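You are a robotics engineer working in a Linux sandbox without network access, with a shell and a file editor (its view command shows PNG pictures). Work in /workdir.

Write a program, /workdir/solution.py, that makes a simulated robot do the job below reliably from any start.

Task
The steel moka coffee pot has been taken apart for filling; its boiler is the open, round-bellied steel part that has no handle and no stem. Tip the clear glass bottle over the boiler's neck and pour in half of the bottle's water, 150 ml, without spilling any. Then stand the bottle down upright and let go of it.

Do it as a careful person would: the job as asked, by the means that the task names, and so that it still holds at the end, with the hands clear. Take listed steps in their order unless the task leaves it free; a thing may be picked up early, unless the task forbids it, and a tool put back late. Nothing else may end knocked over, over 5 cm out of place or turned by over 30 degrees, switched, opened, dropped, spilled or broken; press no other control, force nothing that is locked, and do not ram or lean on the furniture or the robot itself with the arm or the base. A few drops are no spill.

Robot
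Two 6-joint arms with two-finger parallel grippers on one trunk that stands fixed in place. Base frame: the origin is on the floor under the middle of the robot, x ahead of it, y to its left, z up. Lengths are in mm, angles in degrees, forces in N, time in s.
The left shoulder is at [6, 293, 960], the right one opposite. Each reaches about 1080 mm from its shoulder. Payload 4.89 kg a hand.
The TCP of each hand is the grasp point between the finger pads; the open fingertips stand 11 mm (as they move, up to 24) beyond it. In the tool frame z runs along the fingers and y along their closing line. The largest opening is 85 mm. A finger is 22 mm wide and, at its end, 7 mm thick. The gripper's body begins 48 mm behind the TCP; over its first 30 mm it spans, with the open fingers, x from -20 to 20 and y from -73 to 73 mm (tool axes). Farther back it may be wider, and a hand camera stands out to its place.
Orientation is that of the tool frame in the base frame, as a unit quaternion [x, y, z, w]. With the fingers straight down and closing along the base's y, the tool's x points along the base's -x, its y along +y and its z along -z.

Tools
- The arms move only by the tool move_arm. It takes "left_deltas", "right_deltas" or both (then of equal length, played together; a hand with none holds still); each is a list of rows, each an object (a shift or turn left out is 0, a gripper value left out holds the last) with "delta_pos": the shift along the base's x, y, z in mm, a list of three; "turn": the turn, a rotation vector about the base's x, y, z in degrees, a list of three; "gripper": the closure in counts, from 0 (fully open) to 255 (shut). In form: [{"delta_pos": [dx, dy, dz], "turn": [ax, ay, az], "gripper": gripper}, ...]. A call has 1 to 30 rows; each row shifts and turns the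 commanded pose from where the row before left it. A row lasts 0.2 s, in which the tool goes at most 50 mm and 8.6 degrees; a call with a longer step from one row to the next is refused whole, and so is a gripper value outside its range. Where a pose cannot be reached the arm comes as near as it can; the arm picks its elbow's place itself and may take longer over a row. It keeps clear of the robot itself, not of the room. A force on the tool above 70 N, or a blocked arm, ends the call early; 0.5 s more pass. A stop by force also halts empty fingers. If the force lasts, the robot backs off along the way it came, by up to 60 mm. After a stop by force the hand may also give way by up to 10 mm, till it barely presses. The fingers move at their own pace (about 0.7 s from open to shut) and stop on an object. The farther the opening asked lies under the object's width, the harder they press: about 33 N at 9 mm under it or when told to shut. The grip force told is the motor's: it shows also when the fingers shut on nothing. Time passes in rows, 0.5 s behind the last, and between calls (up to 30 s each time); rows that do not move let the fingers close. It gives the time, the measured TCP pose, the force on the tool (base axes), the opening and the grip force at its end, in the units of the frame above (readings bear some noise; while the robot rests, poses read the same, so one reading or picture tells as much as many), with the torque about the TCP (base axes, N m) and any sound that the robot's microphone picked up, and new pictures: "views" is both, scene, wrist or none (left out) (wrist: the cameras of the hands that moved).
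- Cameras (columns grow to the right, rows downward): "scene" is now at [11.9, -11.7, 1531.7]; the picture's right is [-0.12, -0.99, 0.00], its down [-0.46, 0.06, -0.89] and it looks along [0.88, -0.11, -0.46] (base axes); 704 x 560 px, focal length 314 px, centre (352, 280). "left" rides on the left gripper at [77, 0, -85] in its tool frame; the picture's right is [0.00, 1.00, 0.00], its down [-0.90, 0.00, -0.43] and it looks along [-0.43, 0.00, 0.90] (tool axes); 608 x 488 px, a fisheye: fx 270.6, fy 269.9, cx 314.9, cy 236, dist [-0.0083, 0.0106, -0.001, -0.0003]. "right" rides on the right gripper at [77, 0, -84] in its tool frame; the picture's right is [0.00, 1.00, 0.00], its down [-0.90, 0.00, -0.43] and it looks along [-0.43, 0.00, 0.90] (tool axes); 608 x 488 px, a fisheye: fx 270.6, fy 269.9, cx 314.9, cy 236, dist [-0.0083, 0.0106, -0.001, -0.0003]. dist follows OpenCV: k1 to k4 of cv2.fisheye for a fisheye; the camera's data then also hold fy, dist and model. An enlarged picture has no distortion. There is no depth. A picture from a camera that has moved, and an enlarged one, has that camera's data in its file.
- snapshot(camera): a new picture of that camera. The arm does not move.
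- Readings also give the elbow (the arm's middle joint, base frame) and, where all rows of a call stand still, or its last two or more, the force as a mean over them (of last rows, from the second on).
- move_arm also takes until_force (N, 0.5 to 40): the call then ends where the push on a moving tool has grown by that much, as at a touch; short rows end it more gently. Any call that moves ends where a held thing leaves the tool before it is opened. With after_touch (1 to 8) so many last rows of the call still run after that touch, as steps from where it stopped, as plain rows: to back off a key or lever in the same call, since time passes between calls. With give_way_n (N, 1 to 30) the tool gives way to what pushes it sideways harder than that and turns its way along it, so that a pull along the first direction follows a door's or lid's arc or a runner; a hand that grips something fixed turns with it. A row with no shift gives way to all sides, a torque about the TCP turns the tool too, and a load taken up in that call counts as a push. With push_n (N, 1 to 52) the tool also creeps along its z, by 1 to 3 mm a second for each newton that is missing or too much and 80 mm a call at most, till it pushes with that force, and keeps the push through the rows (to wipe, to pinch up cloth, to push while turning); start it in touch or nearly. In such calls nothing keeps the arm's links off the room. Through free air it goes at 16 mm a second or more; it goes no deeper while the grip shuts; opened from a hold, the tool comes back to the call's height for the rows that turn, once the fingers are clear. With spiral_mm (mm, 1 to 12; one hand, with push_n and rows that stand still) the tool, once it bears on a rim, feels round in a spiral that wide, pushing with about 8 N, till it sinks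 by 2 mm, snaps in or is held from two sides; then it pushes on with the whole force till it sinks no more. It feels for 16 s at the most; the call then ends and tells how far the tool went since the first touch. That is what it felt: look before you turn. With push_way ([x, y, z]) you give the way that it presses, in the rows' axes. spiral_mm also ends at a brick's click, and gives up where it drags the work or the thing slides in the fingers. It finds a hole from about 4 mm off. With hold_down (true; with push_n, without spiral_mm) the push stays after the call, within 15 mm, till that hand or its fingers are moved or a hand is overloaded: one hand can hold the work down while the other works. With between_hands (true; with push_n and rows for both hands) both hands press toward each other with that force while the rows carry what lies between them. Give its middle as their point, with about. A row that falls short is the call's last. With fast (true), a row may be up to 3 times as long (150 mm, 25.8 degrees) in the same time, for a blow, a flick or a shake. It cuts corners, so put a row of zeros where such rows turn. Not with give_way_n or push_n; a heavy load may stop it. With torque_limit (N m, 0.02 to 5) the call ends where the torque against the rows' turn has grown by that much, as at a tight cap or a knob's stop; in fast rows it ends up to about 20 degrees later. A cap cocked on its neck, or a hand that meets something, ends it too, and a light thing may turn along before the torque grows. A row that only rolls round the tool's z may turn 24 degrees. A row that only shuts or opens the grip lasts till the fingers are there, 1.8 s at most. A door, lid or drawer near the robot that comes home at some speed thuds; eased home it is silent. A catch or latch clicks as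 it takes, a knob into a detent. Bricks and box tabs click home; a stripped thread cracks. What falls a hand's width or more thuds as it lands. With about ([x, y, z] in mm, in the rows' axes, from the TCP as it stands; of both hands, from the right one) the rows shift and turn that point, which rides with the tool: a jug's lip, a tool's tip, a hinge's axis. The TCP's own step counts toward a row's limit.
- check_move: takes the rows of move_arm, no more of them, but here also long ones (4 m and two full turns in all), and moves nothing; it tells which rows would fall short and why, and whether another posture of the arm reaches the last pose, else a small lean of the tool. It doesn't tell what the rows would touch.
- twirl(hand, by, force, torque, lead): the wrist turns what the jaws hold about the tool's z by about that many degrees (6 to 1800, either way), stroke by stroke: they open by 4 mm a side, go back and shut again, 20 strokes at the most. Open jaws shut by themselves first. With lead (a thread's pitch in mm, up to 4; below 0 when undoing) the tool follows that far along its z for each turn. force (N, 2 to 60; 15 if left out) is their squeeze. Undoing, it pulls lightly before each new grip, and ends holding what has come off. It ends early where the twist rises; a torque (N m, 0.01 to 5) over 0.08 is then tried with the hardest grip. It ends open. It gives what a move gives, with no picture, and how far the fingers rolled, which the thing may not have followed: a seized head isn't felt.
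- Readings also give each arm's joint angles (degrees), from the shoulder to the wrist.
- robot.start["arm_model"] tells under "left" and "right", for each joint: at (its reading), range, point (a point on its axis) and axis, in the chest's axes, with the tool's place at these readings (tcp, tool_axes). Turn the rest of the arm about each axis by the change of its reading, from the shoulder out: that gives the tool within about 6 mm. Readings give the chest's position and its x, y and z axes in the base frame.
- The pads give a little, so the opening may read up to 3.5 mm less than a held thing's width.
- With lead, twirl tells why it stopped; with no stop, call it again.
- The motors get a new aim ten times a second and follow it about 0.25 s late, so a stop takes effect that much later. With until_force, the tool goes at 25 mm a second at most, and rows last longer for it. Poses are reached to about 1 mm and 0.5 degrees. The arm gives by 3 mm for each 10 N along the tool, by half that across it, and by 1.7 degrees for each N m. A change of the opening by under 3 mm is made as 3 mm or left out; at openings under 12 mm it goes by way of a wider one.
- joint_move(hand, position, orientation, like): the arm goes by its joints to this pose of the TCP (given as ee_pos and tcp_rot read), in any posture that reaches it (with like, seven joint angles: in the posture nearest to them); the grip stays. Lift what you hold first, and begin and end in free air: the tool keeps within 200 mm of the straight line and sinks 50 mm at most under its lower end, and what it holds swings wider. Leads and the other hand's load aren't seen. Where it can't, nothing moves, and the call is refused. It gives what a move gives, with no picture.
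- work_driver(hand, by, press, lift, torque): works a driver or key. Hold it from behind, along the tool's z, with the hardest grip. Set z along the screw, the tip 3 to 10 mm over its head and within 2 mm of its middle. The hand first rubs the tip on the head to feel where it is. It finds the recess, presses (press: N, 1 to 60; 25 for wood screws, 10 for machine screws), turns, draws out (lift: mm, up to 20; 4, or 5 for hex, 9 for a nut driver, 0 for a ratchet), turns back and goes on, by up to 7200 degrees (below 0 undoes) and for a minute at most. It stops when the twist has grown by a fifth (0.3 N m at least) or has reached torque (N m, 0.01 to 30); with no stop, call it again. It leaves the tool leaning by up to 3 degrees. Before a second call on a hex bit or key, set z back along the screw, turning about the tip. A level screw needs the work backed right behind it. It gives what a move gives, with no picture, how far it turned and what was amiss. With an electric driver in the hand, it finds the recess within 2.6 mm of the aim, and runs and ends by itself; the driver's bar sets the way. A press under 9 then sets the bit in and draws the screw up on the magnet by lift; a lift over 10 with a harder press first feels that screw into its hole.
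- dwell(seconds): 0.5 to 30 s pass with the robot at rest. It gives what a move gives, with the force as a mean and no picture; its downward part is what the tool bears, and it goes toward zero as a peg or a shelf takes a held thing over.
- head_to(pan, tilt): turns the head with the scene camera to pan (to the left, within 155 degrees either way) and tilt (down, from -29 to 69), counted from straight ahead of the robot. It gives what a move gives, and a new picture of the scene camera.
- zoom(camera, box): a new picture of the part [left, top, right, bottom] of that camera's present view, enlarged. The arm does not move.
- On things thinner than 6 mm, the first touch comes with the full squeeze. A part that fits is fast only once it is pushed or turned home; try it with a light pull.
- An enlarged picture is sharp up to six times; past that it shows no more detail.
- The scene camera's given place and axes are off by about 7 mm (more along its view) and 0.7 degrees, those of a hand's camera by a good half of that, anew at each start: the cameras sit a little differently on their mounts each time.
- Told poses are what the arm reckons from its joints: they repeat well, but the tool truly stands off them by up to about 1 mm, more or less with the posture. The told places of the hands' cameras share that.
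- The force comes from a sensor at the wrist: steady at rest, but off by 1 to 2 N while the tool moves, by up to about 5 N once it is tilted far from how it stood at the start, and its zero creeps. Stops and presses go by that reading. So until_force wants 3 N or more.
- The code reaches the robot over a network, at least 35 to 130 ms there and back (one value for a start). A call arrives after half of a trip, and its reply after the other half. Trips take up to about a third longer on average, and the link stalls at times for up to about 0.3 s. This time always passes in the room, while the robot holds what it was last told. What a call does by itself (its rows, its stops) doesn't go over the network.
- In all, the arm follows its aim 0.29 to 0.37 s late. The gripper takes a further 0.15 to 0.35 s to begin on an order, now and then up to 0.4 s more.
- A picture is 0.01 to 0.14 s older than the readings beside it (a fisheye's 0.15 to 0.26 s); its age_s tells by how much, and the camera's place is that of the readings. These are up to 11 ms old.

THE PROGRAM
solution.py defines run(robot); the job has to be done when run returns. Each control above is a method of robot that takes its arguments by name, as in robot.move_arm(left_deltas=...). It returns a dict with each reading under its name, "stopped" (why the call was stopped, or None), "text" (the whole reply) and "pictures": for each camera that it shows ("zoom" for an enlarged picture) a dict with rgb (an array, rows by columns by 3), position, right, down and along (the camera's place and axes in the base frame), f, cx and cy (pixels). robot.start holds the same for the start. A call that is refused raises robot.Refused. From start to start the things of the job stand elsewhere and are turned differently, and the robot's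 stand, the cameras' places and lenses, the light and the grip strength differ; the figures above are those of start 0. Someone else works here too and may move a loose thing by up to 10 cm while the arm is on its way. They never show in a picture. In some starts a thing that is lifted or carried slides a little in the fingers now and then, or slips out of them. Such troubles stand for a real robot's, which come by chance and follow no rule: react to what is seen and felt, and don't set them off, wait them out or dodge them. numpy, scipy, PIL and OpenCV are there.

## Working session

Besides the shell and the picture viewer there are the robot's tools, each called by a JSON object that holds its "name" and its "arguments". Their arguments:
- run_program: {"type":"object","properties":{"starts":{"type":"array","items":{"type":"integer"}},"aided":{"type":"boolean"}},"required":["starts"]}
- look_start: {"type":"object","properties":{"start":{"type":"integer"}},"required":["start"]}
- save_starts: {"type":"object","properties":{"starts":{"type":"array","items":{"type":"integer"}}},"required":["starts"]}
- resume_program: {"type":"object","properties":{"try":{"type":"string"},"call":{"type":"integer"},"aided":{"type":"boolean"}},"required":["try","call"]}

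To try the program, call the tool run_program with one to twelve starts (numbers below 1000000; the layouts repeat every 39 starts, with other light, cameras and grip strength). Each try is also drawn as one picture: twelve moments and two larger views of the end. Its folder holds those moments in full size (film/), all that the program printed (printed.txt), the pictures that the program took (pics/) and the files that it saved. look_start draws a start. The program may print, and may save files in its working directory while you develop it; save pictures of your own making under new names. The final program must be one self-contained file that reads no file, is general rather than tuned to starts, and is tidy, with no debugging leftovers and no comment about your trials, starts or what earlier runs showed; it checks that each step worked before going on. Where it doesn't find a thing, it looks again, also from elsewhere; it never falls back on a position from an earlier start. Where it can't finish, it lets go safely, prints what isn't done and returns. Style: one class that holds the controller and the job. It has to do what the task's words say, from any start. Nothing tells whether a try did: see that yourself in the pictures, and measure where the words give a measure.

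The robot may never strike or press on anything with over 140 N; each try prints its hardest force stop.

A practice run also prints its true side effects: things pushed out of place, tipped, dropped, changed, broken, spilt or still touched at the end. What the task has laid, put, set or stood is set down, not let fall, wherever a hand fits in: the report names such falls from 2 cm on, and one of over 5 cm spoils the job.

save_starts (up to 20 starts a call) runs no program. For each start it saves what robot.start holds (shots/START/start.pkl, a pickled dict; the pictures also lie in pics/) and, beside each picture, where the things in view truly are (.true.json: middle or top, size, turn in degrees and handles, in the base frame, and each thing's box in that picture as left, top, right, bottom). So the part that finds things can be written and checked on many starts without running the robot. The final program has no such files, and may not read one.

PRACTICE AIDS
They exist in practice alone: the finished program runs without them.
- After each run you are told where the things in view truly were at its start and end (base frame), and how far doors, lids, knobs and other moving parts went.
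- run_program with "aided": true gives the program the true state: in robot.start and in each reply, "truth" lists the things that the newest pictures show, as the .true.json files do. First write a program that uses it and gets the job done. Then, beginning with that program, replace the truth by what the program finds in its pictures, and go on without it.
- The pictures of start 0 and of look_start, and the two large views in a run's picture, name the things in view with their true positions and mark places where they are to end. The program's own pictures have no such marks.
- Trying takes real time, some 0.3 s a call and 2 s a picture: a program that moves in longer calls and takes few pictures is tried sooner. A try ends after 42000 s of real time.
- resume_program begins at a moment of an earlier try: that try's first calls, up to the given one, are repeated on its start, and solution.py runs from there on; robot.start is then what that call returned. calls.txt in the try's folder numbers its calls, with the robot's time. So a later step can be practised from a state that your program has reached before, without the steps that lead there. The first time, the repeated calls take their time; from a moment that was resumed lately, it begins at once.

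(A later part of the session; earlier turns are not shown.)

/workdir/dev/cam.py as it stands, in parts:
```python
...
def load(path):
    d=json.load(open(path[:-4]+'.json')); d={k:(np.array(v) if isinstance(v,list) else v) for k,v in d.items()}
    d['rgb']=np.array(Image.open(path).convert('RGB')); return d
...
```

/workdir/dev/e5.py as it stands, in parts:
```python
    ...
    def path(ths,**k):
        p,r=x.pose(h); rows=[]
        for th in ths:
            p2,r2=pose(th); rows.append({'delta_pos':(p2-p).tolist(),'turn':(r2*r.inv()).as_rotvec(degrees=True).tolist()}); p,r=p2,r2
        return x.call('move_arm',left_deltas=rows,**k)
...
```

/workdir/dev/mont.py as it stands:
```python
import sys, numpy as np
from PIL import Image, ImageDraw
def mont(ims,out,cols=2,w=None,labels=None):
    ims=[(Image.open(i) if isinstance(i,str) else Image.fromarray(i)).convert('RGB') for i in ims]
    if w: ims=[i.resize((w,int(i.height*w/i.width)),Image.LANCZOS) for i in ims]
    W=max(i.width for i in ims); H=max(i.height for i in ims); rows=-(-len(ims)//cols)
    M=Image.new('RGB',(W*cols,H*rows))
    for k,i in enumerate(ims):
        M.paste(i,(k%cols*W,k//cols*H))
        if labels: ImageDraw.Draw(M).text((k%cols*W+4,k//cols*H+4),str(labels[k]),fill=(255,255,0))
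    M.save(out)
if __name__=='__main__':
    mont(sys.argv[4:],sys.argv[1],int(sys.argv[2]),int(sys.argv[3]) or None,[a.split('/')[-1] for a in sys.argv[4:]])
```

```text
truly, at the end (base frame, mm): soda flask middle [821.0, -150.0, 977.0], turned 179.0 degrees; moka pot middle [861.0, 117.0, 940.0], turned 90.0 degrees; hob power key middle [744.0, 70.0, 896.0], slid to -0.0 (shut 0.0, open 2.0); hob minus key middle [744.0, 30.0, 896.0], slid to -0.0 (shut 0.0, open 2.0); hob plus key middle [744.0, -10.0, 896.0], slid to -0.0 (shut 0.0, open 2.0); hob two zone key middle [744.0, -110.0, 896.0], slid to -0.0 (shut 0.0, open 2.0); oven mode dial middle [644.0, 210.0, 807.0], turned to 0.0 degrees (shut 0.0, open 270.0); moka pot lid middle [779.0, 441.0, 992.0], turned to -0.0 degrees (shut 0.0, open 105.0); hob three zone key middle [744.0, -150.0, 896.0], slid to -0.0 (shut 0.0, open 2.0); moka pot top middle [755.0, 440.0, 939.0], turned -180.0 degrees; hob four zone key middle [744.0, -190.0, 896.0], slid to -0.0 (shut 0.0, open 2.0); moka coffee basket middle [1000.0, 380.0, 930.0], turned 180.0 degrees; oven temperature dial middle [644.0, -130.0, 807.0], turned to 0.0 degrees (shut 0.0, open 260.0)
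truly, parts that move: moka pot lid turns from 0 (shut) to 105 (open) degrees: -0 at the start, -0 to -0 on the way, -0 at the end; oven mode dial turns from 0 (shut) to 270 (open) degrees: 0 at the start, 0 to 0 on the way, 0 at the end; hob plus key slides from 0 (shut) to 2 (open) mm: -0 at the start, -0 to -0 on the way, -0 at the end; hob one zone key slides from 0 (shut) to 2 (open) mm: -0 at the start, -0 to -0 on the way, -0 at the end; hob two zone key slides from 0 (shut) to 2 (open) mm: -0 at the start, -0 to -0 on the way, -0 at the end; oven temperature dial turns from 0 (shut) to 260 (open) degrees: 0 at the start, 0 to 0 on the way, 0 at the end; hob power key slides from 0 (shut) to 2 (open) mm: -0 at the start, -0 to -0 on the way, -0 at the end; hob minus key slides from 0 (shut) to 2 (open) mm: -0 at the start, -0 to -0 on the way, -0 at the end
# variant C
# survey [ 780. -150.  977.] [861.0, 117.0, 940.0]
# approach 7.7 [0. 0. 0.] [861.0, 117.0, 940.0]
# approach 9.3 [0. 0. 0.] [861.0, 117.0, 940.0]
# open 11.7 inhand [ 7.49 -0.58  1.49] 0 180.0 85.3 boiler [861.0, 117.0, 940.0]
# empty 13.3 -0.19 85.3 0.1
# shut 15.5 inhand [7.3  0.21 1.89] 0 180.0 76.0 boiler [861.0, 117.0, 940.0]
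# lifted 17.5 inhand [7.7  0.05 1.93] 0 180.0 76.0 boiler [861.0, 117.0, 940.0]
# lifted 19.1 -5.59 76.0 44.0
# look 22.2 inhand [ 7.4  -0.4   1.48] 1 -173.0 76.0 boiler [861.0, 117.0, 940.0]
# tilt 27.2 inhand [6.64 0.09 1.8 ] 56 173.0 76.0 boiler [861.0, 117.0, 940.0]
# pour took 2.6999999999999993 [13.1, 35.7, 0.0, 83.5, 29.1, -74.5, 56.1]
# poured 30.9 inhand [7.77 0.33 1.47] 56 173.0 76.0 boiler [861.0, 117.0, 940.0]
# after 35.8 inhand [7.5  0.46 1.84] 1 -173.0 76.0 boiler [861.0, 117.0, 940.0]
# after 37.4 -3.7 76.0 43.5
STOPPED move_arm stopped in row 14 (left hand): the force on the tool changed by as much as was asked; the commanded pose now lies on the row's line, as far along as the tool got

start 7: the program ran to its end; ended at 51 s after 34 calls; force stops 0; side effects: none; picture: runs/007_start7/film.png
truly, at the start (base frame, mm): soda flask middle [780.0, -200.0, 977.0], turned 180.0 degrees; moka pot middle [968.0, 127.0, 940.0], turned -16.0 degrees; ramekin middle [510.0, -635.0, 1442.0], turned 180.0 degrees; hob four zone key middle [744.0, -240.0, 896.0], slid to -0.0 (shut 0.0, open 2.0); hob two zone key middle [744.0, -160.0, 896.0], slid to -0.0 (shut 0.0, open 2.0); espresso cup middle [615.0, -617.0, 1457.0], turned 105.0 degrees; hob one zone key middle [744.0, -120.0, 896.0], slid to -0.0 (shut 0.0, open 2.0); teapot middle [358.0, -635.0, 1465.0], turned -20.0 degrees
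truly, at the end (base frame, mm): soda flask middle [822.0, -202.0, 977.0], turned 179.0 degrees; moka pot middle [968.0, 127.0, 940.0], turned -16.0 degrees; hob power key middle [744.0, 20.0, 896.0], slid to -0.0 (shut 0.0, open 2.0); moka pot lid middle [780.0, 391.0, 992.0], turned to -0.0 degrees (shut 0.0, open 105.0); moka coffee basket middle [1000.0, 330.0, 930.0], turned 180.0 degrees; moka pot top middle [756.0, 390.0, 939.0], turned 180.0 degrees; hob one zone key middle [744.0, -120.0, 896.0], slid to -0.0 (shut 0.0, open 2.0); hob two zone key middle [744.0, -160.0, 896.0], slid to -0.0 (shut 0.0, open 2.0); oven mode dial middle [644.0, 160.0, 807.0], turned to 0.0 degrees (shut 0.0, open 270.0); hob three zone key middle [744.0, -200.0, 896.0], slid to -0.0 (shut 0.0, open 2.0); ramekin middle [510.0, -635.0, 1442.0], turned 180.0 degrees; hob four zone key middle [744.0, -240.0, 896.0], slid to -0.0 (shut 0.0, open 2.0); espresso cup middle [615.0, -617.0, 1457.0], turned 105.0 degrees; teapot middle [358.0, -635.0, 1465.0], turned -20.0 degrees
truly, parts that move: hob four zone key slides from 0 (shut) to 2 (open) mm: -0 at the start, -0 to -0 on the way, -0 at the end; hob two zone key slides from 0 (shut) to 2 (open) mm: -0 at the start, -0 to -0 on the way, -0 at the end; hob one zone key slides from 0 (shut) to 2 (open) mm: -0 at the start, -0 to -0 on the way, -0 at the end; hob power key slides from 0 (shut) to 2 (open) mm: -0 at the start, -0 to -0 on the way, -0 at the end; oven mode dial turns from 0 (shut) to 270 (open) degrees: 0 at the start, 0 to 0 on the way, 0 at the end; hob minus key slides from 0 (shut) to 2 (open) mm: -0 at the start, -0 to -0 on the way, -0 at the end; moka pot lid turns from 0 (shut) to 105 (open) degrees: -0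 at the start, -0 to -0 on the way, -0 at the end; hob plus key slides from 0 (shut) to 2 (open) mm: -0 at the start, -0 to -0 on the way, -0 at the end
# variant D
# survey [ 780. -200.  977.] [968.0, 127.0, 940.0]
# approach 7.8 [0. 0. 0.] [968.0, 127.0, 940.0]
# approach 9.4 [0. 0. 0.] [968.0, 127.0, 940.0]
# open 11.8 inhand [7.9  0.52 1.8 ] 0 180.0 85.2 boiler [968.0, 127.0, 940.0]
# empty 13.3 -0.55 85.2 0.1
# shut 15.2 inhand [7.8  1.04 1.79] 0 180.0 76.8 boiler [968.0, 127.0, 940.0]
# lifted 17.2 inhand [8.   0.64 2.2 ] 1 180.0 76.8 boiler [968.0, 127.0, 940.0]
# lifted 18.8 -5.5 76.8 21.0
# look 22.6 inhand [8.01 1.12 1.68] 1 -168.0 76.8 boiler [968.0, 127.0, 940.0]
# tilt 27.6 inhand [ 7.94 -0.13  2.32] 56 178.0 76.8 boiler [968.0, 127.0, 940.0]
# pour took 2.8999999999999986 [11.4, 48.7, 0.0, 60.6, 19.4, -75.4, 55.8]
# poured 31.5 inhand [7.68 0.21 2.53] 56 178.0 76.8 boiler [968.0, 127.0, 940.0]
# after 36.4 inhand [7.49 1.06 1.76] 0 -167.0 76.8 boiler [968.0, 127.0, 940.0]
# after 38.0 -3.66 76.8 20.5
STOPPED move_arm stopped in row 14 (left hand): the force on the tool changed by as much as was asked; the commanded pose now lies on the row's line, as far along as the tool got

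start 8: the program ran to its end; ended at 52 s after 34 calls; force stops 0; side effects: none; picture: runs/007_start8/film.png
truly, at the start (base frame, mm): soda flask middle [780.0, -150.0, 977.0], turned 180.0 degrees; moka pot middle [953.0, 132.0, 940.0], turned -33.0 degrees
truly, at the end (base frame, mm): soda flask middle [822.0, -151.0, 977.0], turned 179.0 degrees; moka pot middle [953.0, 132.0, 940.0], turned -33.0 degrees; hob power key middle [744.0, 70.0, 896.0], slid to -0.0 (shut 0.0, open 2.0); hob minus key middle [744.0, 30.0, 896.0], slid to -0.0 (shut 0.0, open 2.0); hob two zone key middle [744.0, -110.0, 896.0], slid to -0.0 (shut 0.0, open 2.0); moka pot lid middle [779.0, 441.0, 992.0], turned to -0.0 degrees (shut 0.0, open 105.0); moka coffee basket middle [1000.0, 380.0, 930.0], turned 180.0 degrees; hob three zone key middle [744.0, -150.0, 896.0], slid to -0.0 (shut 0.0, open 2.0); oven mode dial middle [644.0, 210.0, 807.0], turned to 0.0 degrees (shut 0.0, open 270.0); moka pot top middle [755.0, 440.0, 939.0], turned -180.0 degrees; hob four zone key middle [744.0, -190.0, 896.0], slid to -0.0 (shut 0.0, open 2.0)
truly, parts that move: oven mode dial turns from 0 (shut) to 270 (open) degrees: 0 at the start, 0 to 0 on the way, 0 at the end; moka pot lid turns from 0 (shut) to 105 (open) degrees: -0 at the start, -0 to -0 on the way, -0 at the end; oven temperature dial turns from 0 (shut) to 260 (open) degrees: 0 at the start, 0 to 0 on the way, 0 at the end; hob power key slides from 0 (shut) to 2 (open) mm: -0 at the start, -0 to -0 on the way, -0 at the end; hob minus key slides from 0 (shut) to 2 (open) mm: -0 at the start, -0 to -0 on the way, -0 at the end; hob plus key slides from 0 (shut) to 2 (open) mm: -0 at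 the start, -0 to -0 on the way, -0 at the end; hob one zone key slides from 0 (shut) to 2 (open) mm: -0 at the start, -0 to -0 on the way, -0 at the end; hob two zone key slides from 0 (shut) to 2 (open) mm: -0 at the start, -0 to -0 on the way, -0 at the end
# variant A
# survey [ 780. -150.  977.] [953.0, 132.0, 940.0]
# approach 7.9 [0. 0. 0.] [953.0, 132.0, 940.0]
# approach 9.6 [0. 0. 0.] [953.0, 132.0, 940.0]
# open 12.1 inhand [ 9.01 -0.42  2.54] 0 180.0 85.2 boiler [953.0, 132.0, 940.0]
# empty 13.7 -4.08 85.2 0.1
# shut 16.0 inhand [7.71 0.93 2.77] 0 179.0 76.0 boiler [953.0, 132.0, 940.0]
# lifted 18.1 inhand [8.01 0.71 2.87] 0 179.0 76.0 boiler [953.0, 132.0, 940.0]
# lifted 19.7 -8.59 76.0 32.9
# look 23.1 inhand [7.92 0.42 2.72] 0 -170.0 76.0 boiler [953.0, 132.0, 940.0]
# tilt 28.2 inhand [7.59 0.39 3.06] 56 176.0 76.0 boiler [953.0, 132.0, 940.0]
# pour took 3.200000000000003 [11.6, 46.3, 0.0, 65.6, 22.3, -75.6, 56.5]
# poured 32.6 inhand [7.67 0.53 3.17] 57 176.0 76.0 boiler [953.0, 132.0, 940.0]
# after 37.5 inhand [8.01 0.4  2.59] 0 -170.0 76.0 boiler [953.0, 132.0, 940.0]
# after 39.1 -6.76 76.0 32.4
STOPPED move_arm stopped in row 14 (left hand): the force on the tool changed by as much as was asked; the commanded pose now lies on the row's line, as far along as the tool got

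start 9: the program ran to its end; ended at 51 s after 34 calls; force stops 0; side effects: none; picture: runs/007_start9/film.png
truly, at the start (base frame, mm): soda flask middle [780.0, -200.0, 977.0], turned 180.0 degrees; moka pot middle [898.0, 105.0, 940.0], turned 86.0 degrees
truly, at the end (base frame, mm): soda flask middle [824.0, -200.0, 977.0], turned 179.0 degrees; moka pot middle [898.0, 105.0, 940.0], turned 86.0 degrees; hob power key middle [744.0, 20.0, 896.0], slid to -0.0 (shut 0.0, open 2.0); hob minus key middle [744.0, -20.0, 896.0], slid to -0.0 (shut 0.0, open 2.0); moka pot lid middle [780.0, 391.0, 992.0], turned to -0.0 degrees (shut 0.0, open 105.0); hob one zone key middle [744.0, -120.0, 896.0], slid to -0.0 (shut 0.0, open 2.0); oven mode dial middle [644.0, 160.0, 807.0], turned to -0.0 degrees (shut 0.0, open 270.0); moka pot top middle [756.0, 390.0, 939.0], turned 180.0 degrees; hob two zone key middle [744.0, -160.0, 896.0], slid to -0.0 (shut 0.0, open 2.0); moka coffee basket middle [1000.0, 330.0, 930.0], turned 180.0 degrees; hob three zone key middle [744.0, -200.0, 896.0], slid to -0.0 (shut 0.0, open 2.0); hob four zone key middle [744.0, -240.0, 896.0], slid to -0.0 (shut 0.0, open 2.0); oven temperature dial middle [644.0, -180.0, 807.0], turned to 0.0 degrees (shut 0.0, open 260.0)
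truly, parts that move: oven mode dial turns from 0 (shut) to 270 (open) degrees: -0 at the start, -0 to -0 on the way, -0 at the end; moka pot lid turns from 0 (shut) to 105 (open) degrees: -0 at the start, -0 to -0 on the way, -0 at the end; hob power key slides from 0 (shut) to 2 (open) mm: -0 at the start, -0 to -0 on the way, -0 at the end; hob minus key slides from 0 (shut) to 2 (open) mm: -0 at the start, -0 to -0 on the way, -0 at the end; hob plus key slides from 0 (shut) to 2 (open) mm: -0 at the start, -0 to -0 on the way, -0 at the end; hob one zone key slides from 0 (shut) to 2 (open) mm: -0 at the start, -0 to -0 on the way, -0 at the end; hob two zone key slides from 0 (shut) to 2 (open) mm: -0 at the start, -0 to -0 on the way, -0 at the end; oven temperature dial turns from 0 (shut) to 260 (open) degrees: 0 at the start, 0 to 0 on the way, 0 at the end
# variant B
# survey [ 780. -200.  977.] [898.0, 105.0, 940.0]
# approach 8.0 [0. 0. 0.] [898.0, 105.0, 940.0]
# approach 9.7 [0. 0. 0.] [898.0, 105.0, 940.0]
# open 12.2 inhand [8.31 0.32 2.27] 0 180.0 85.1 boiler [898.0, 105.0, 940.0]
# empty 13.8 3.28 85.1 0.2
# shut 15.7 inhand [8.41 0.29 2.49] 0 -180.0 76.8 boiler [898.0, 105.0, 940.0]
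# lifted 17.8 inhand [ 8.31 -0.15  2.64] 1 -180.0 76.8 boiler [898.0, 105.0, 940.0]
# lifted 19.4 -1.52 76.8 27.3
# look 22.9 inhand [8.8  0.04 3.22] 0 -170.0 76.8 boiler [898.0, 105.0, 940.0]
# tilt 28.0 inhand [8.53 0.01 2.81] 56 176.0 76.8 boiler [898.0, 105.0, 940.0]
# pour took 3.1999999999999957 [13.2, 40.2, 0.0, 75.3, 25.6, -74.6, 55.9]
# poured 32.3 inhand [ 8.85 -0.45  3.05] 56 176.0 76.8 boiler [898.0, 105.0, 940.0]
# after 37.1 inhand [8.21 0.76 3.37] 0 -170.0 76.8 boiler [898.0, 105.0, 940.0]
# after 38.7 0.15 76.8 27.5
STOPPED move_arm stopped in row 14 (left hand): the force on the tool changed by as much as was asked; the commanded pose now lies on the row's line, as far along as the tool got

start 10: the program ran to its end; ended at 48 s after 34 calls; force stops 0; side effects: none; picture: runs/007_start10/film.png
truly, at the start (base frame, mm): soda flask middle [780.0, -200.0, 977.0], turned 180.0 degrees; moka pot middle [944.0, 2.0, 940.0], turned 61.0 degrees
truly, at the end (base frame, mm): soda flask middle [826.0, -202.0, 977.0], turned 176.0 degrees; moka pot middle [944.0, 2.0, 940.0], turned 61.0 degrees; hob plus key middle [744.0, -60.0, 896.0], slid to -0.0 (shut 0.0, open 2.0); hob three zone key middle [744.0, -200.0, 896.0], slid to -0.0 (shut 0.0, open 2.0); hob four zone key middle [744.0, -240.0, 896.0], slid to -0.0 (shut 0.0, open 2.0); oven mode dial middle [644.0, 160.0, 807.0], turned to -0.0 degrees (shut 0.0, open 270.0); moka pot lid middle [779.0, 391.0, 992.0], turned to -0.0 degrees (shut 0.0, open 105.0); moka coffee basket middle [1000.0, 330.0, 930.0], turned 180.0 degrees; oven temperature dial middle [644.0, -180.0, 807.0], turned to 0.0 degrees (shut 0.0, open 260.0); moka pot top middle [755.0,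 390.0, 939.0], turned -180.0 degrees
truly, parts that move: oven mode dial turns from 0 (shut) to 270 (open) degrees: -0 at the start, -0 to -0 on the way, -0 at the end; moka pot lid turns from 0 (shut) to 105 (open) degrees: -0 at the start, -0 to -0 on the way, -0 at the end; hob power key slides from 0 (shut) to 2 (open) mm: -0 at the start, -0 to -0 on the way, -0 at the end; hob minus key slides from 0 (shut) to 2 (open) mm: -0 at the start, -0 to -0 on the way, -0 at the end; hob plus key slides from 0 (shut) to 2 (open) mm: -0 at the start, -0 to -0 on the way, -0 at the end; hob one zone key slides from 0 (shut) to 2 (open) mm: -0 at the start, -0 to -0 on the way, -0 at the end; hob two zone key slides from 0 (shut) to 2 (open) mm: -0 at the start, -0 to -0 on the way, -0 at the end; oven temperature dial turns from 0 (shut) to 260 (open) degrees: 0 at the start, 0 to 0 on the way, 0 at the end
# variant C
# survey [ 780. -200.  977.] [944.0, 2.0, 940.0]
# approach 8.1 [0. 0. 0.] [944.0, 2.0, 940.0]
# approach 9.7 [0. 0. 0.] [944.0, 2.0, 940.0]
# open 12.2 inhand [ 7.91 -0.14  2.13] 0 180.0 85.3 boiler [944.0, 2.0, 940.0]
# empty 13.8 -3.13 85.3 0.1
# shut 15.8 inhand [8.81 0.23 2.15] 0 180.0 76.9 boiler [944.0, 2.0, 940.0]
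# lifted 18.1 inhand [9.   0.49 2.44] 0 179.0 76.9 boiler [944.0, 2.0, 940.0]
# lifted 19.6 -7.65 76.9 25.7
# look 22.0 inhand [9.2  0.66 2.45] 0 -175.0 76.9 boiler [944.0, 2.0, 940.0]
# tilt 27.1 inhand [ 8.87 -0.03  2.96] 55 171.0 76.9 boiler [944.0, 2.0, 940.0]
# pour took 2.8000000000000007 [19.1, 52.1, 0.0, 54.1, 16.2, -76.2, 55.9]
# poured 31.0 inhand [ 1.3  -0.16  1.98] 56 171.0 76.0 boiler [944.0, 2.0, 940.0]
# after 35.9 inhand [1.41 0.8  1.85] 2 -178.0 76.0 boiler [944.0, 2.0, 940.0]
# after 37.5 -6.19 76.0 24.6
STOPPED move_arm stopped in row 11 (left hand): the force on the tool changed by as much as was asked; the commanded pose now lies on the row's line, as far along as the tool got

start 11: the program ran to its end; ended at 51 s after 34 calls; force stops 0; side effects: none; picture: runs/007_start11/film.png
truly, at the start (base frame, mm): soda flask middle [769.0, -156.0, 977.0], turned -132.0 degrees; moka pot middle [918.0, 141.0, 940.0], turned 34.0 degrees; hob four zone key middle [744.0, -190.0, 894.0], slid to 1.5 (shut 0.0, open 2.0); hob two zone key middle [744.0, -110.0, 896.0], slid to -0.0 (shut 0.0, open 2.0); hob one zone key middle [744.0, -70.0, 896.0], slid to -0.0 (shut 0.0, open 2.0); oven temperature dial middle [644.0, -130.0, 807.0], turned to 0.0 degrees (shut 0.0, open 260.0); ramekin middle [510.0, -585.0, 1442.0], turned 180.0 degrees; hob minus key middle [744.0, 30.0, 896.0], slid to -0.0 (shut 0.0, open 2.0); serving dish middle [704.0, -510.0, 918.0], turned 180.0 degrees
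truly, at the end (base frame, mm): soda flask middle [812.0, -156.0, 977.0], turned -132.0 degrees; moka pot middle [918.0, 141.0, 940.0], turned 34.0 degrees; hob power key middle [744.0, 70.0, 896.0], slid to -0.0 (shut 0.0, open 2.0); hob minus key middle [744.0, 30.0, 896.0], slid to -0.0 (shut 0.0, open 2.0); hob one zone key middle [744.0, -70.0, 896.0], slid to -0.0 (shut 0.0, open 2.0); moka pot lid middle [780.0, 441.0, 992.0], turned to -0.0 degrees (shut 0.0, open 105.0); hob two zone key middle [744.0, -110.0, 896.0], slid to -0.0 (shut 0.0, open 2.0); oven mode dial middle [644.0, 210.0, 807.0], turned to 0.0 degrees (shut 0.0, open 270.0); moka coffee basket middle [1000.0, 380.0, 930.0], turned 180.0 degrees; moka pot top middle [756.0, 440.0, 939.0], turned 180.0 degrees; hob three zone key middle [744.0, -150.0, 896.0], slid to -0.0 (shut 0.0, open 2.0); hob four zone key middle [744.0, -190.0, 896.0], slid to -0.0 (shut 0.0, open 2.0); oven temperature dial middle [644.0, -130.0, 807.0], turned to 0.0 degrees (shut 0.0, open 260.0); ramekin middle [510.0, -585.0, 1442.0], turned 180.0 degrees; serving dish middle [704.0, -510.0, 918.0], turned 180.0 degrees
truly, parts that move: hob four zone key slides from 0 (shut) to 2 (open) mm: 1.5 at the start, -0 to 1.5 on the way, -0 at the end; hob two zone key slides from 0 (shut) to 2 (open) mm: -0 at the start, -0 to -0 on the way, -0 at the end; hob one zone key slides from 0 (shut) to 2 (open) mm: -0 at the start, -0 to -0 on the way, -0 at the end; oven temperature dial turns from 0 (shut) to 260 (open) degrees: 0 at the start, 0 to 0 on the way, 0 at the end; hob minus key slides from 0 (shut) to 2 (open) mm: -0 at the start, -0 to -0 on the way, -0 at the end; hob power key slides from 0 (shut) to 2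 (open) mm: -0 at the start, -0 to -0 on the way, -0 at the end; oven mode dial turns from 0 (shut) to 270 (open) degrees: 0 at the start, 0 to 0 on the way, 0 at the end; moka pot lid turns from 0 (shut) to 105 (open) degrees: -0 at the start, -0 to -0 on the way, -0 at the end
# variant D
# survey [ 769. -156.  977.] [918.0, 141.0, 940.0]
# approach 7.9 [0. 0. 0.] [918.0, 141.0, 940.0]
# approach 9.6 [0. 0. 0.] [918.0, 141.0, 940.0]
# open 12.1 inhand [7.3  0.25 1.83] 0 -132.0 85.1 boiler [918.0, 141.0, 940.0]
# empty 13.8 -1.64 85.1 0.0
# shut 15.8 inhand [ 6.91 -0.47  2.26] 0 -132.0 79.5 boiler [918.0, 141.0, 940.0]
# lifted 17.8 inhand [6.89 0.07 2.72] 0 -132.0 79.5 boiler [918.0, 141.0, 940.0]
# lifted 19.5 -6.6 79.5 42.7
# look 22.8 inhand [7.4  0.44 2.09] 0 -120.0 79.5 boiler [918.0, 141.0, 940.0]
# tilt 28.0 inhand [ 7.31 -0.14  2.2 ] 56 -124.0 79.5 boiler [918.0, 141.0, 940.0]
# pour took 2.900000000000002 [11.0, 41.4, 0.0, 73.7, 25.2, -75.1, 56.3]
# poured 32.2 inhand [7.5  0.41 2.09] 56 -124.0 79.5 boiler [918.0, 141.0, 940.0]
# after 37.2 inhand [6.9  0.43 2.54] 0 -121.0 79.5 boiler [918.0, 141.0, 940.0]
# after 38.8 -4.5 79.5 42.2
STOPPED move_arm stopped in row 14 (left hand): the force on the tool changed by as much as was asked; the commanded pose now lies on the row's line, as far along as the tool got

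start 12: the program ran to its end; ended at 50 s after 34 calls; force stops 0; side effects: spilled 3 ml, and the words allow no drop; picture: runs/007_start12/film.png
truly, at the start (base frame, mm): soda flask middle [780.0, -250.0, 977.0], turned 180.0 degrees; moka pot middle [996.0, 4.0, 940.0], turned 89.0 degrees
truly, at the end (base frame, mm): soda flask middle [830.0, -249.0, 977.0], turned 176.0 degrees; moka pot middle [1001.0, 7.0, 940.0], turned 87.0 degrees; moka coffee basket middle [1000.0, 280.0, 930.0], turned 180.0 degrees; moka pot lid middle [779.0, 341.0, 992.0], turned to -0.0 degrees (shut 0.0, open 105.0); hob three zone key middle [744.0, -250.0, 896.0], slid to -0.0 (shut 0.0, open 2.0); moka pot top middle [755.0, 340.0, 939.0], turned -180.0 degrees; hob four zone key middle [744.0, -290.0, 896.0], slid to -0.0 (shut 0.0, open 2.0); oven mode dial middle [644.0, 110.0, 807.0], turned to -0.0 degrees (shut 0.0, open 270.0)
truly, parts that move: oven mode dial turns from 0 (shut) to 270 (open) degrees: -0 at the start, -0 to -0 on the way, -0 at the end; moka pot lid turns from 0 (shut) to 105 (open) degrees: -0 at the start, -0 to -0 on the way, -0 at the end; hob power key slides from 0 (shut) to 2 (open) mm: -0 at the start, -0 to -0 on the way, -0 at the end; hob minus key slides from 0 (shut) to 2 (open) mm: -0 at the start, -0 to -0 on the way, -0 at the end; hob plus key slides from 0 (shut) to 2 (open) mm: -0 at the start, -0 to -0 on the way, -0 at the end; hob one zone key slides from 0 (shut) to 2 (open) mm: -0 at the start, -0 to -0 on the way, -0 at the end; hob two zone key slides from 0 (shut) to 2 (open) mm: -0 at the start, -0 to -0 on the way, -0 at the end; hob three zone key slides from 0 (shut) to 2 (open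) mm: 1.5 at the start, -0 to 1.5 on the way, -0 at the end
# variant A
# survey [ 780. -250.  977.] [996.0, 4.0, 940.0]
# approach 8.2 [0. 0. 0.] [996.0, 4.0, 940.0]
# approach 9.9 [0. 0. 0.] [996.0, 4.0, 940.0]
# open 12.3 inhand [ 7.9  -0.71  4.66] 0 -176.0 85.1 boiler [996.0, 4.0, 940.0]
# empty 13.9 -1.09 85.1 0.1
# shut 16.1 inhand [ 7.9  -3.9   5.61] 0 -175.0 78.7 boiler [996.0, 4.0, 940.0]
# lifted 18.8 inhand [-25.27  -5.49   7.51] 2 -177.0 78.7 boiler [996.0, 4.0, 940.0]
# lifted 20.4 -5.96 78.7 43.6
# look 23.8 inhand [-25.17  -5.58   7.7 ] 2 -168.0 78.7 boiler [996.0, 4.0, 940.0]
# tilt 28.9 inhand [-23.02  -1.63   9.18] 56 174.0 77.5 boiler [996.0, 4.0, 940.0]
# pour took 3.1000000000000014 [16.5, 59.2, 0.0, 38.4, 7.7, -74.7, 56.3]
# poured 33.2 inhand [-23.21  -2.06   9.06] 56 174.0 77.5 boiler [1001.0, 7.0, 940.0]
# after 38.1 inhand [-26.34  -4.71   8.95] 2 -169.0 77.5 boiler [1001.0, 7.0, 940.0]
# after 39.6 -4.38 77.5 38.5
STOPPED move_arm stopped in row 5 (left hand): the force on the tool changed by as much as was asked; the commanded pose now lies on the row's line, as far along as the tool got

start 13: the program ran to its end; ended at 48 s after 34 calls; force stops 0; side effects: none; picture: runs/007_start13/film.png
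truly, at the start (base frame, mm): soda flask middle [824.0, -121.0, 977.0], turned 58.0 degrees; moka pot middle [923.0, 51.0, 940.0], turned -111.0 degrees; hob two zone key middle [794.0, -60.0, 896.0], slid to -0.0 (shut 0.0, open 2.0); ramekin middle [560.0, -535.0, 1442.0], turned 180.0 degrees; oven temperature dial middle [694.0, -80.0, 807.0], turned to 0.0 degrees (shut 0.0, open 260.0); espresso cup middle [665.0, -517.0, 1457.0], turned 105.0 degrees
truly, at the end (base frame, mm): soda flask middle [866.0, -121.0, 977.0], turned 61.0 degrees; moka pot middle [923.0, 51.0, 940.0], turned -111.0 degrees; hob plus key middle [794.0, 40.0, 896.0], slid to -0.0 (shut 0.0, open 2.0); hob minus key middle [794.0, 80.0, 896.0], slid to -0.0 (shut 0.0, open 2.0); hob power key middle [794.0, 120.0, 896.0], slid to -0.0 (shut 0.0, open 2.0); hob one zone key middle [794.0, -20.0, 896.0], slid to -0.0 (shut 0.0, open 2.0); hob two zone key middle [794.0, -60.0, 896.0], slid to -0.0 (shut 0.0, open 2.0); hob three zone key middle [794.0, -100.0, 896.0], slid to -0.0 (shut 0.0, open 2.0); hob four zone key middle [794.0, -140.0, 896.0], slid to -0.0 (shut 0.0, open 2.0); oven temperature dial middle [694.0, -80.0, 807.0], turned to 0.0 degrees (shut 0.0, open 260.0); oven mode dial middle [694.0, 260.0, 807.0], turned to 0.0 degrees (shut 0.0, open 270.0); ramekin middle [560.0, -535.0, 1442.0], turned 180.0 degrees; espresso cup middle [665.0, -517.0, 1457.0], turned 105.0 degrees
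truly, parts that move: hob two zone key slides from 0 (shut) to 2 (open) mm: -0 at the start, -0 to -0 on the way, -0 at the end; oven temperature dial turns from 0 (shut) to 260 (open) degrees: 0 at the start, 0 to 0 on the way, 0 at the end; hob power key slides from 0 (shut) to 2 (open) mm: -0 at the start, -0 to -0 on the way, -0 at the end; oven mode dial turns from 0 (shut) to 270 (open) degrees: 0 at the start, 0 to 0 on the way, 0 at the end; hob minus key slides from 0 (shut) to 2 (open) mm: -0 at the start, -0 to -0 on the way, -0 at the end; hob plus key slides from 0 (shut) to 2 (open) mm: -0 at the start, -0 to -0 on the way, -0 at the end; hob one zone key slides from 0 (shut) to 2 (open) mm: -0 at the start, -0 to -0 on the way, -0 at the end; hob three zone key slides from 0 (shut) to 2 (open) mm: 1.5 at the start, -0 to 1.5 on the way, -0 at the end
# variant B
# survey [ 824. -121.  977.] [923.0, 51.0, 940.0]
# approach 8.1 [0. 0. 0.] [923.0, 51.0, 940.0]
# approach 9.7 [0. 0. 0.] [923.0, 51.0, 940.0]
# open 12.2 inhand [8.5  0.46 2.22] 0 58.0 85.1 boiler [923.0, 51.0, 940.0]
# empty 13.8 2.66 85.1 0.0
# shut 15.8 inhand [ 7.91 -0.01  2.59] 1 58.0 79.5 boiler [923.0, 51.0, 940.0]
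# lifted 18.0 inhand [8.9  0.71 2.54] 0 58.0 79.5 boiler [923.0, 51.0, 940.0]
# lifted 19.6 -2.2 79.5 42.4
# look 21.5 inhand [ 8.11 -0.12  2.68] 1 60.0 79.5 boiler [923.0, 51.0, 940.0]
# tilt 26.6 inhand [ 8.61 -0.02  2.91] 56 62.0 79.5 boiler [923.0, 51.0, 940.0]
# pour took 3.200000000000003 [16.2, 46.0, 0.0, 64.7, 20.7, -74.9, 55.9]
# poured 31.1 inhand [6.15 0.07 1.96] 56 67.0 79.5 boiler [923.0, 51.0, 940.0]
# after 36.0 inhand [6.89 0.12 2.68] 0 63.0 79.5 boiler [923.0, 51.0, 940.0]
# after 37.6 -0.65 79.5 40.9
STOPPED move_arm stopped in row 14 (left hand): the force on the tool changed by as much as was asked; the commanded pose now lies on the row's line, as far along as the tool got

start 14: the program ran to its end; ended at 50 s after 34 calls; force stops 0; side effects: spilled 1 ml, and the words allow no drop; picture: runs/007_start14/film.png
truly, at the start (base frame, mm): soda flask middle [780.0, -200.0, 977.0], turned 180.0 degrees; moka pot middle [914.0, -37.0, 940.0], turned 68.0 degrees
truly, at the end (base frame, mm): soda flask middle [822.0, -201.0, 977.0], turned 179.0 degrees; moka pot middle [914.0, -37.0, 940.0], turned 68.0 degrees; hob minus key middle [744.0, -20.0, 896.0], slid to -0.0 (shut 0.0, open 2.0); hob plus key middle [744.0, -60.0, 896.0], slid to -0.0 (shut 0.0, open 2.0); hob one zone key middle [744.0, -120.0, 896.0], slid to -0.0 (shut 0.0, open 2.0); hob two zone key middle [744.0, -160.0, 896.0], slid to -0.0 (shut 0.0, open 2.0); hob four zone key middle [744.0, -240.0, 896.0], slid to -0.0 (shut 0.0, open 2.0); oven temperature dial middle [644.0, -180.0, 807.0], turned to -0.0 degrees (shut 0.0, open 260.0); oven mode dial middle [644.0, 160.0, 807.0], turned to 0.0 degrees (shut 0.0, open 270.0); moka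 pot lid middle [779.0, 391.0, 992.0], turned to -0.0 degrees (shut 0.0, open 105.0); moka coffee basket middle [1000.0, 330.0, 930.0], turned 180.0 degrees
truly, parts that move: oven mode dial turns from 0 (shut) to 270 (open) degrees: 0 at the start, 0 to 0 on the way, 0 at the end; moka pot lid turns from 0 (shut) to 105 (open) degrees: -0 at the start, -0 to -0 on the way, -0 at the end; hob power key slides from 0 (shut) to 2 (open) mm: -0 at the start, -0 to -0 on the way, -0 at the end; hob minus key slides from 0 (shut) to 2 (open) mm: -0 at the start, -0 to -0 on the way, -0 at the end; hob plus key slides from 0 (shut) to 2 (open) mm: -0 at the start, -0 to -0 on the way, -0 at the end; hob one zone key slides from 0 (shut) to 2 (open) mm: -0 at the start, -0 to -0 on the way, -0 at the end; hob two zone key slides from 0 (shut) to 2 (open) mm: -0 at the start, -0 to -0 on the way, -0 at the end; oven temperature dial turns from 0 (shut) to 260 (open) degrees: -0 at the start, -0 to -0 on the way, -0 at the end
# variant C
# survey [ 780. -200.  977.] [914.0, -37.0, 940.0]
# approach 8.4 [0. 0. 0.] [914.0, -37.0, 940.0]
# approach 10.2 [0. 0. 0.] [914.0, -37.0, 940.0]
# open 12.8 inhand [ 8.5  -0.97  2.17] 0 180.0 85.2 boiler [914.0, -37.0, 940.0]
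# empty 14.4 -0.51 85.2 0.0
# shut 16.7 inhand [8.3  0.59 2.5 ] 0 179.0 76.3 boiler [914.0, -37.0, 940.0]
# lifted 18.9 inhand [8.21 1.07 2.79] 0 179.0 76.3 boiler [914.0, -37.0, 940.0]
# lifted 20.5 -5.58 76.3 39.1
# look 22.6 inhand [8.51 0.64 3.18] 0 -178.0 76.3 boiler [914.0, -37.0, 940.0]
# tilt 27.9 inhand [ 8.67 -1.03  2.05] 56 167.0 76.3 boiler [914.0, -37.0, 940.0]
# pour took 2.8000000000000007 [21.8, 50.7, 0.0, 56.4, 17.1, -75.3, 56.1]
# poured 32.1 inhand [ 8.62 -1.1   2.59] 56 167.0 76.3 boiler [914.0, -37.0, 940.0]
# after 37.2 inhand [8.51 1.06 2.74] 0 -179.0 76.3 boiler [914.0, -37.0, 940.0]
# after 39.0 -3.7 76.3 37.6
STOPPED move_arm stopped in row 14 (left hand): the force on the tool changed by as much as was asked; the commanded pose now lies on the row's line, as far along as the tool got
```

```bash
cd /workdir; cat > dev/data.py <<'E'
import pickle, numpy as np, glob
def pics(run):
    return pickle.load(open(f'/workdir/runs/{run}/pics.pkl','rb'))
def tagged(run):
    return {p[3].get('tag'):p for p in pics(run)}
def truth(p,name):
    for a in p[3].get('truth') or []:
        if a['name']==name: return a
E
python3 - <<'E'
import sys; sys.path.insert(0,'dev')
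from mont import mont
from data import *
order=[4,8,12,5,9,13,6,10,14,3,7,11]
T={s:tagged(f'007_start{s}') for s in order}
mont([T[s]['hob_z'][2]['rgb'][100:560] for s in order],'/tmp/a.png',3,560,[f'{s} '+'ABCD'[s%4] for s in order])
t=T[12]; ks=['near75','open','shut','lifted','tilt','poured']
mont([t[k][2]['rgb'] for k in ks],'/tmp/b.png',3,520,ks)
for k in ks: print(k,t[k][3]['left_ee_pos'],t[k][3]['left_ft_force'],t[k][3]['left_joint angles'],truth(t[k],'soda flask')['centre'])
E
```

```text
near75 [723.0, -200.5, 969.1] [1.0, 2.3, -1.2] [32.1, 46.2, 0.0, 71.9, 28.1, -80.9, 0.0] [780.0, -250.0, 977.0]
open [778.0, -248.5, 969.1] [1.4, 2.1, -1.3] [33.2, 56.7, 0.0, 51.8, 18.5, -82.5, 0.0] [782.0, -251.0, 977.0]
shut [778.2, -248.3, 969.1] [0.9, 3.0, -1.3] [33.2, 56.7, 0.0, 51.8, 18.4, -82.4, -0.1] [785.0, -249.0, 977.0]
lifted [778.8, -249.2, 1014.3] [1.6, 1.7, -5.8] [33.1, 54.6, 0.0, 48.8, 13.3, -81.9, 0.1] [788.0, -250.0, 989.0]
tilt [951.8, -52.7, 1031.2] [1.0, 1.7, -5.8] [16.6, 59.6, 0.0, 36.8, 6.5, -74.7, 56.0] [950.0, -73.0, 1017.0]
poured [949.9, -50.8, 1025.6] [1.3, 2.1, -4.5] [16.5, 59.2, 0.0, 38.4, 7.7, -74.7, 56.3] [948.0, -71.0, 1011.0]
```

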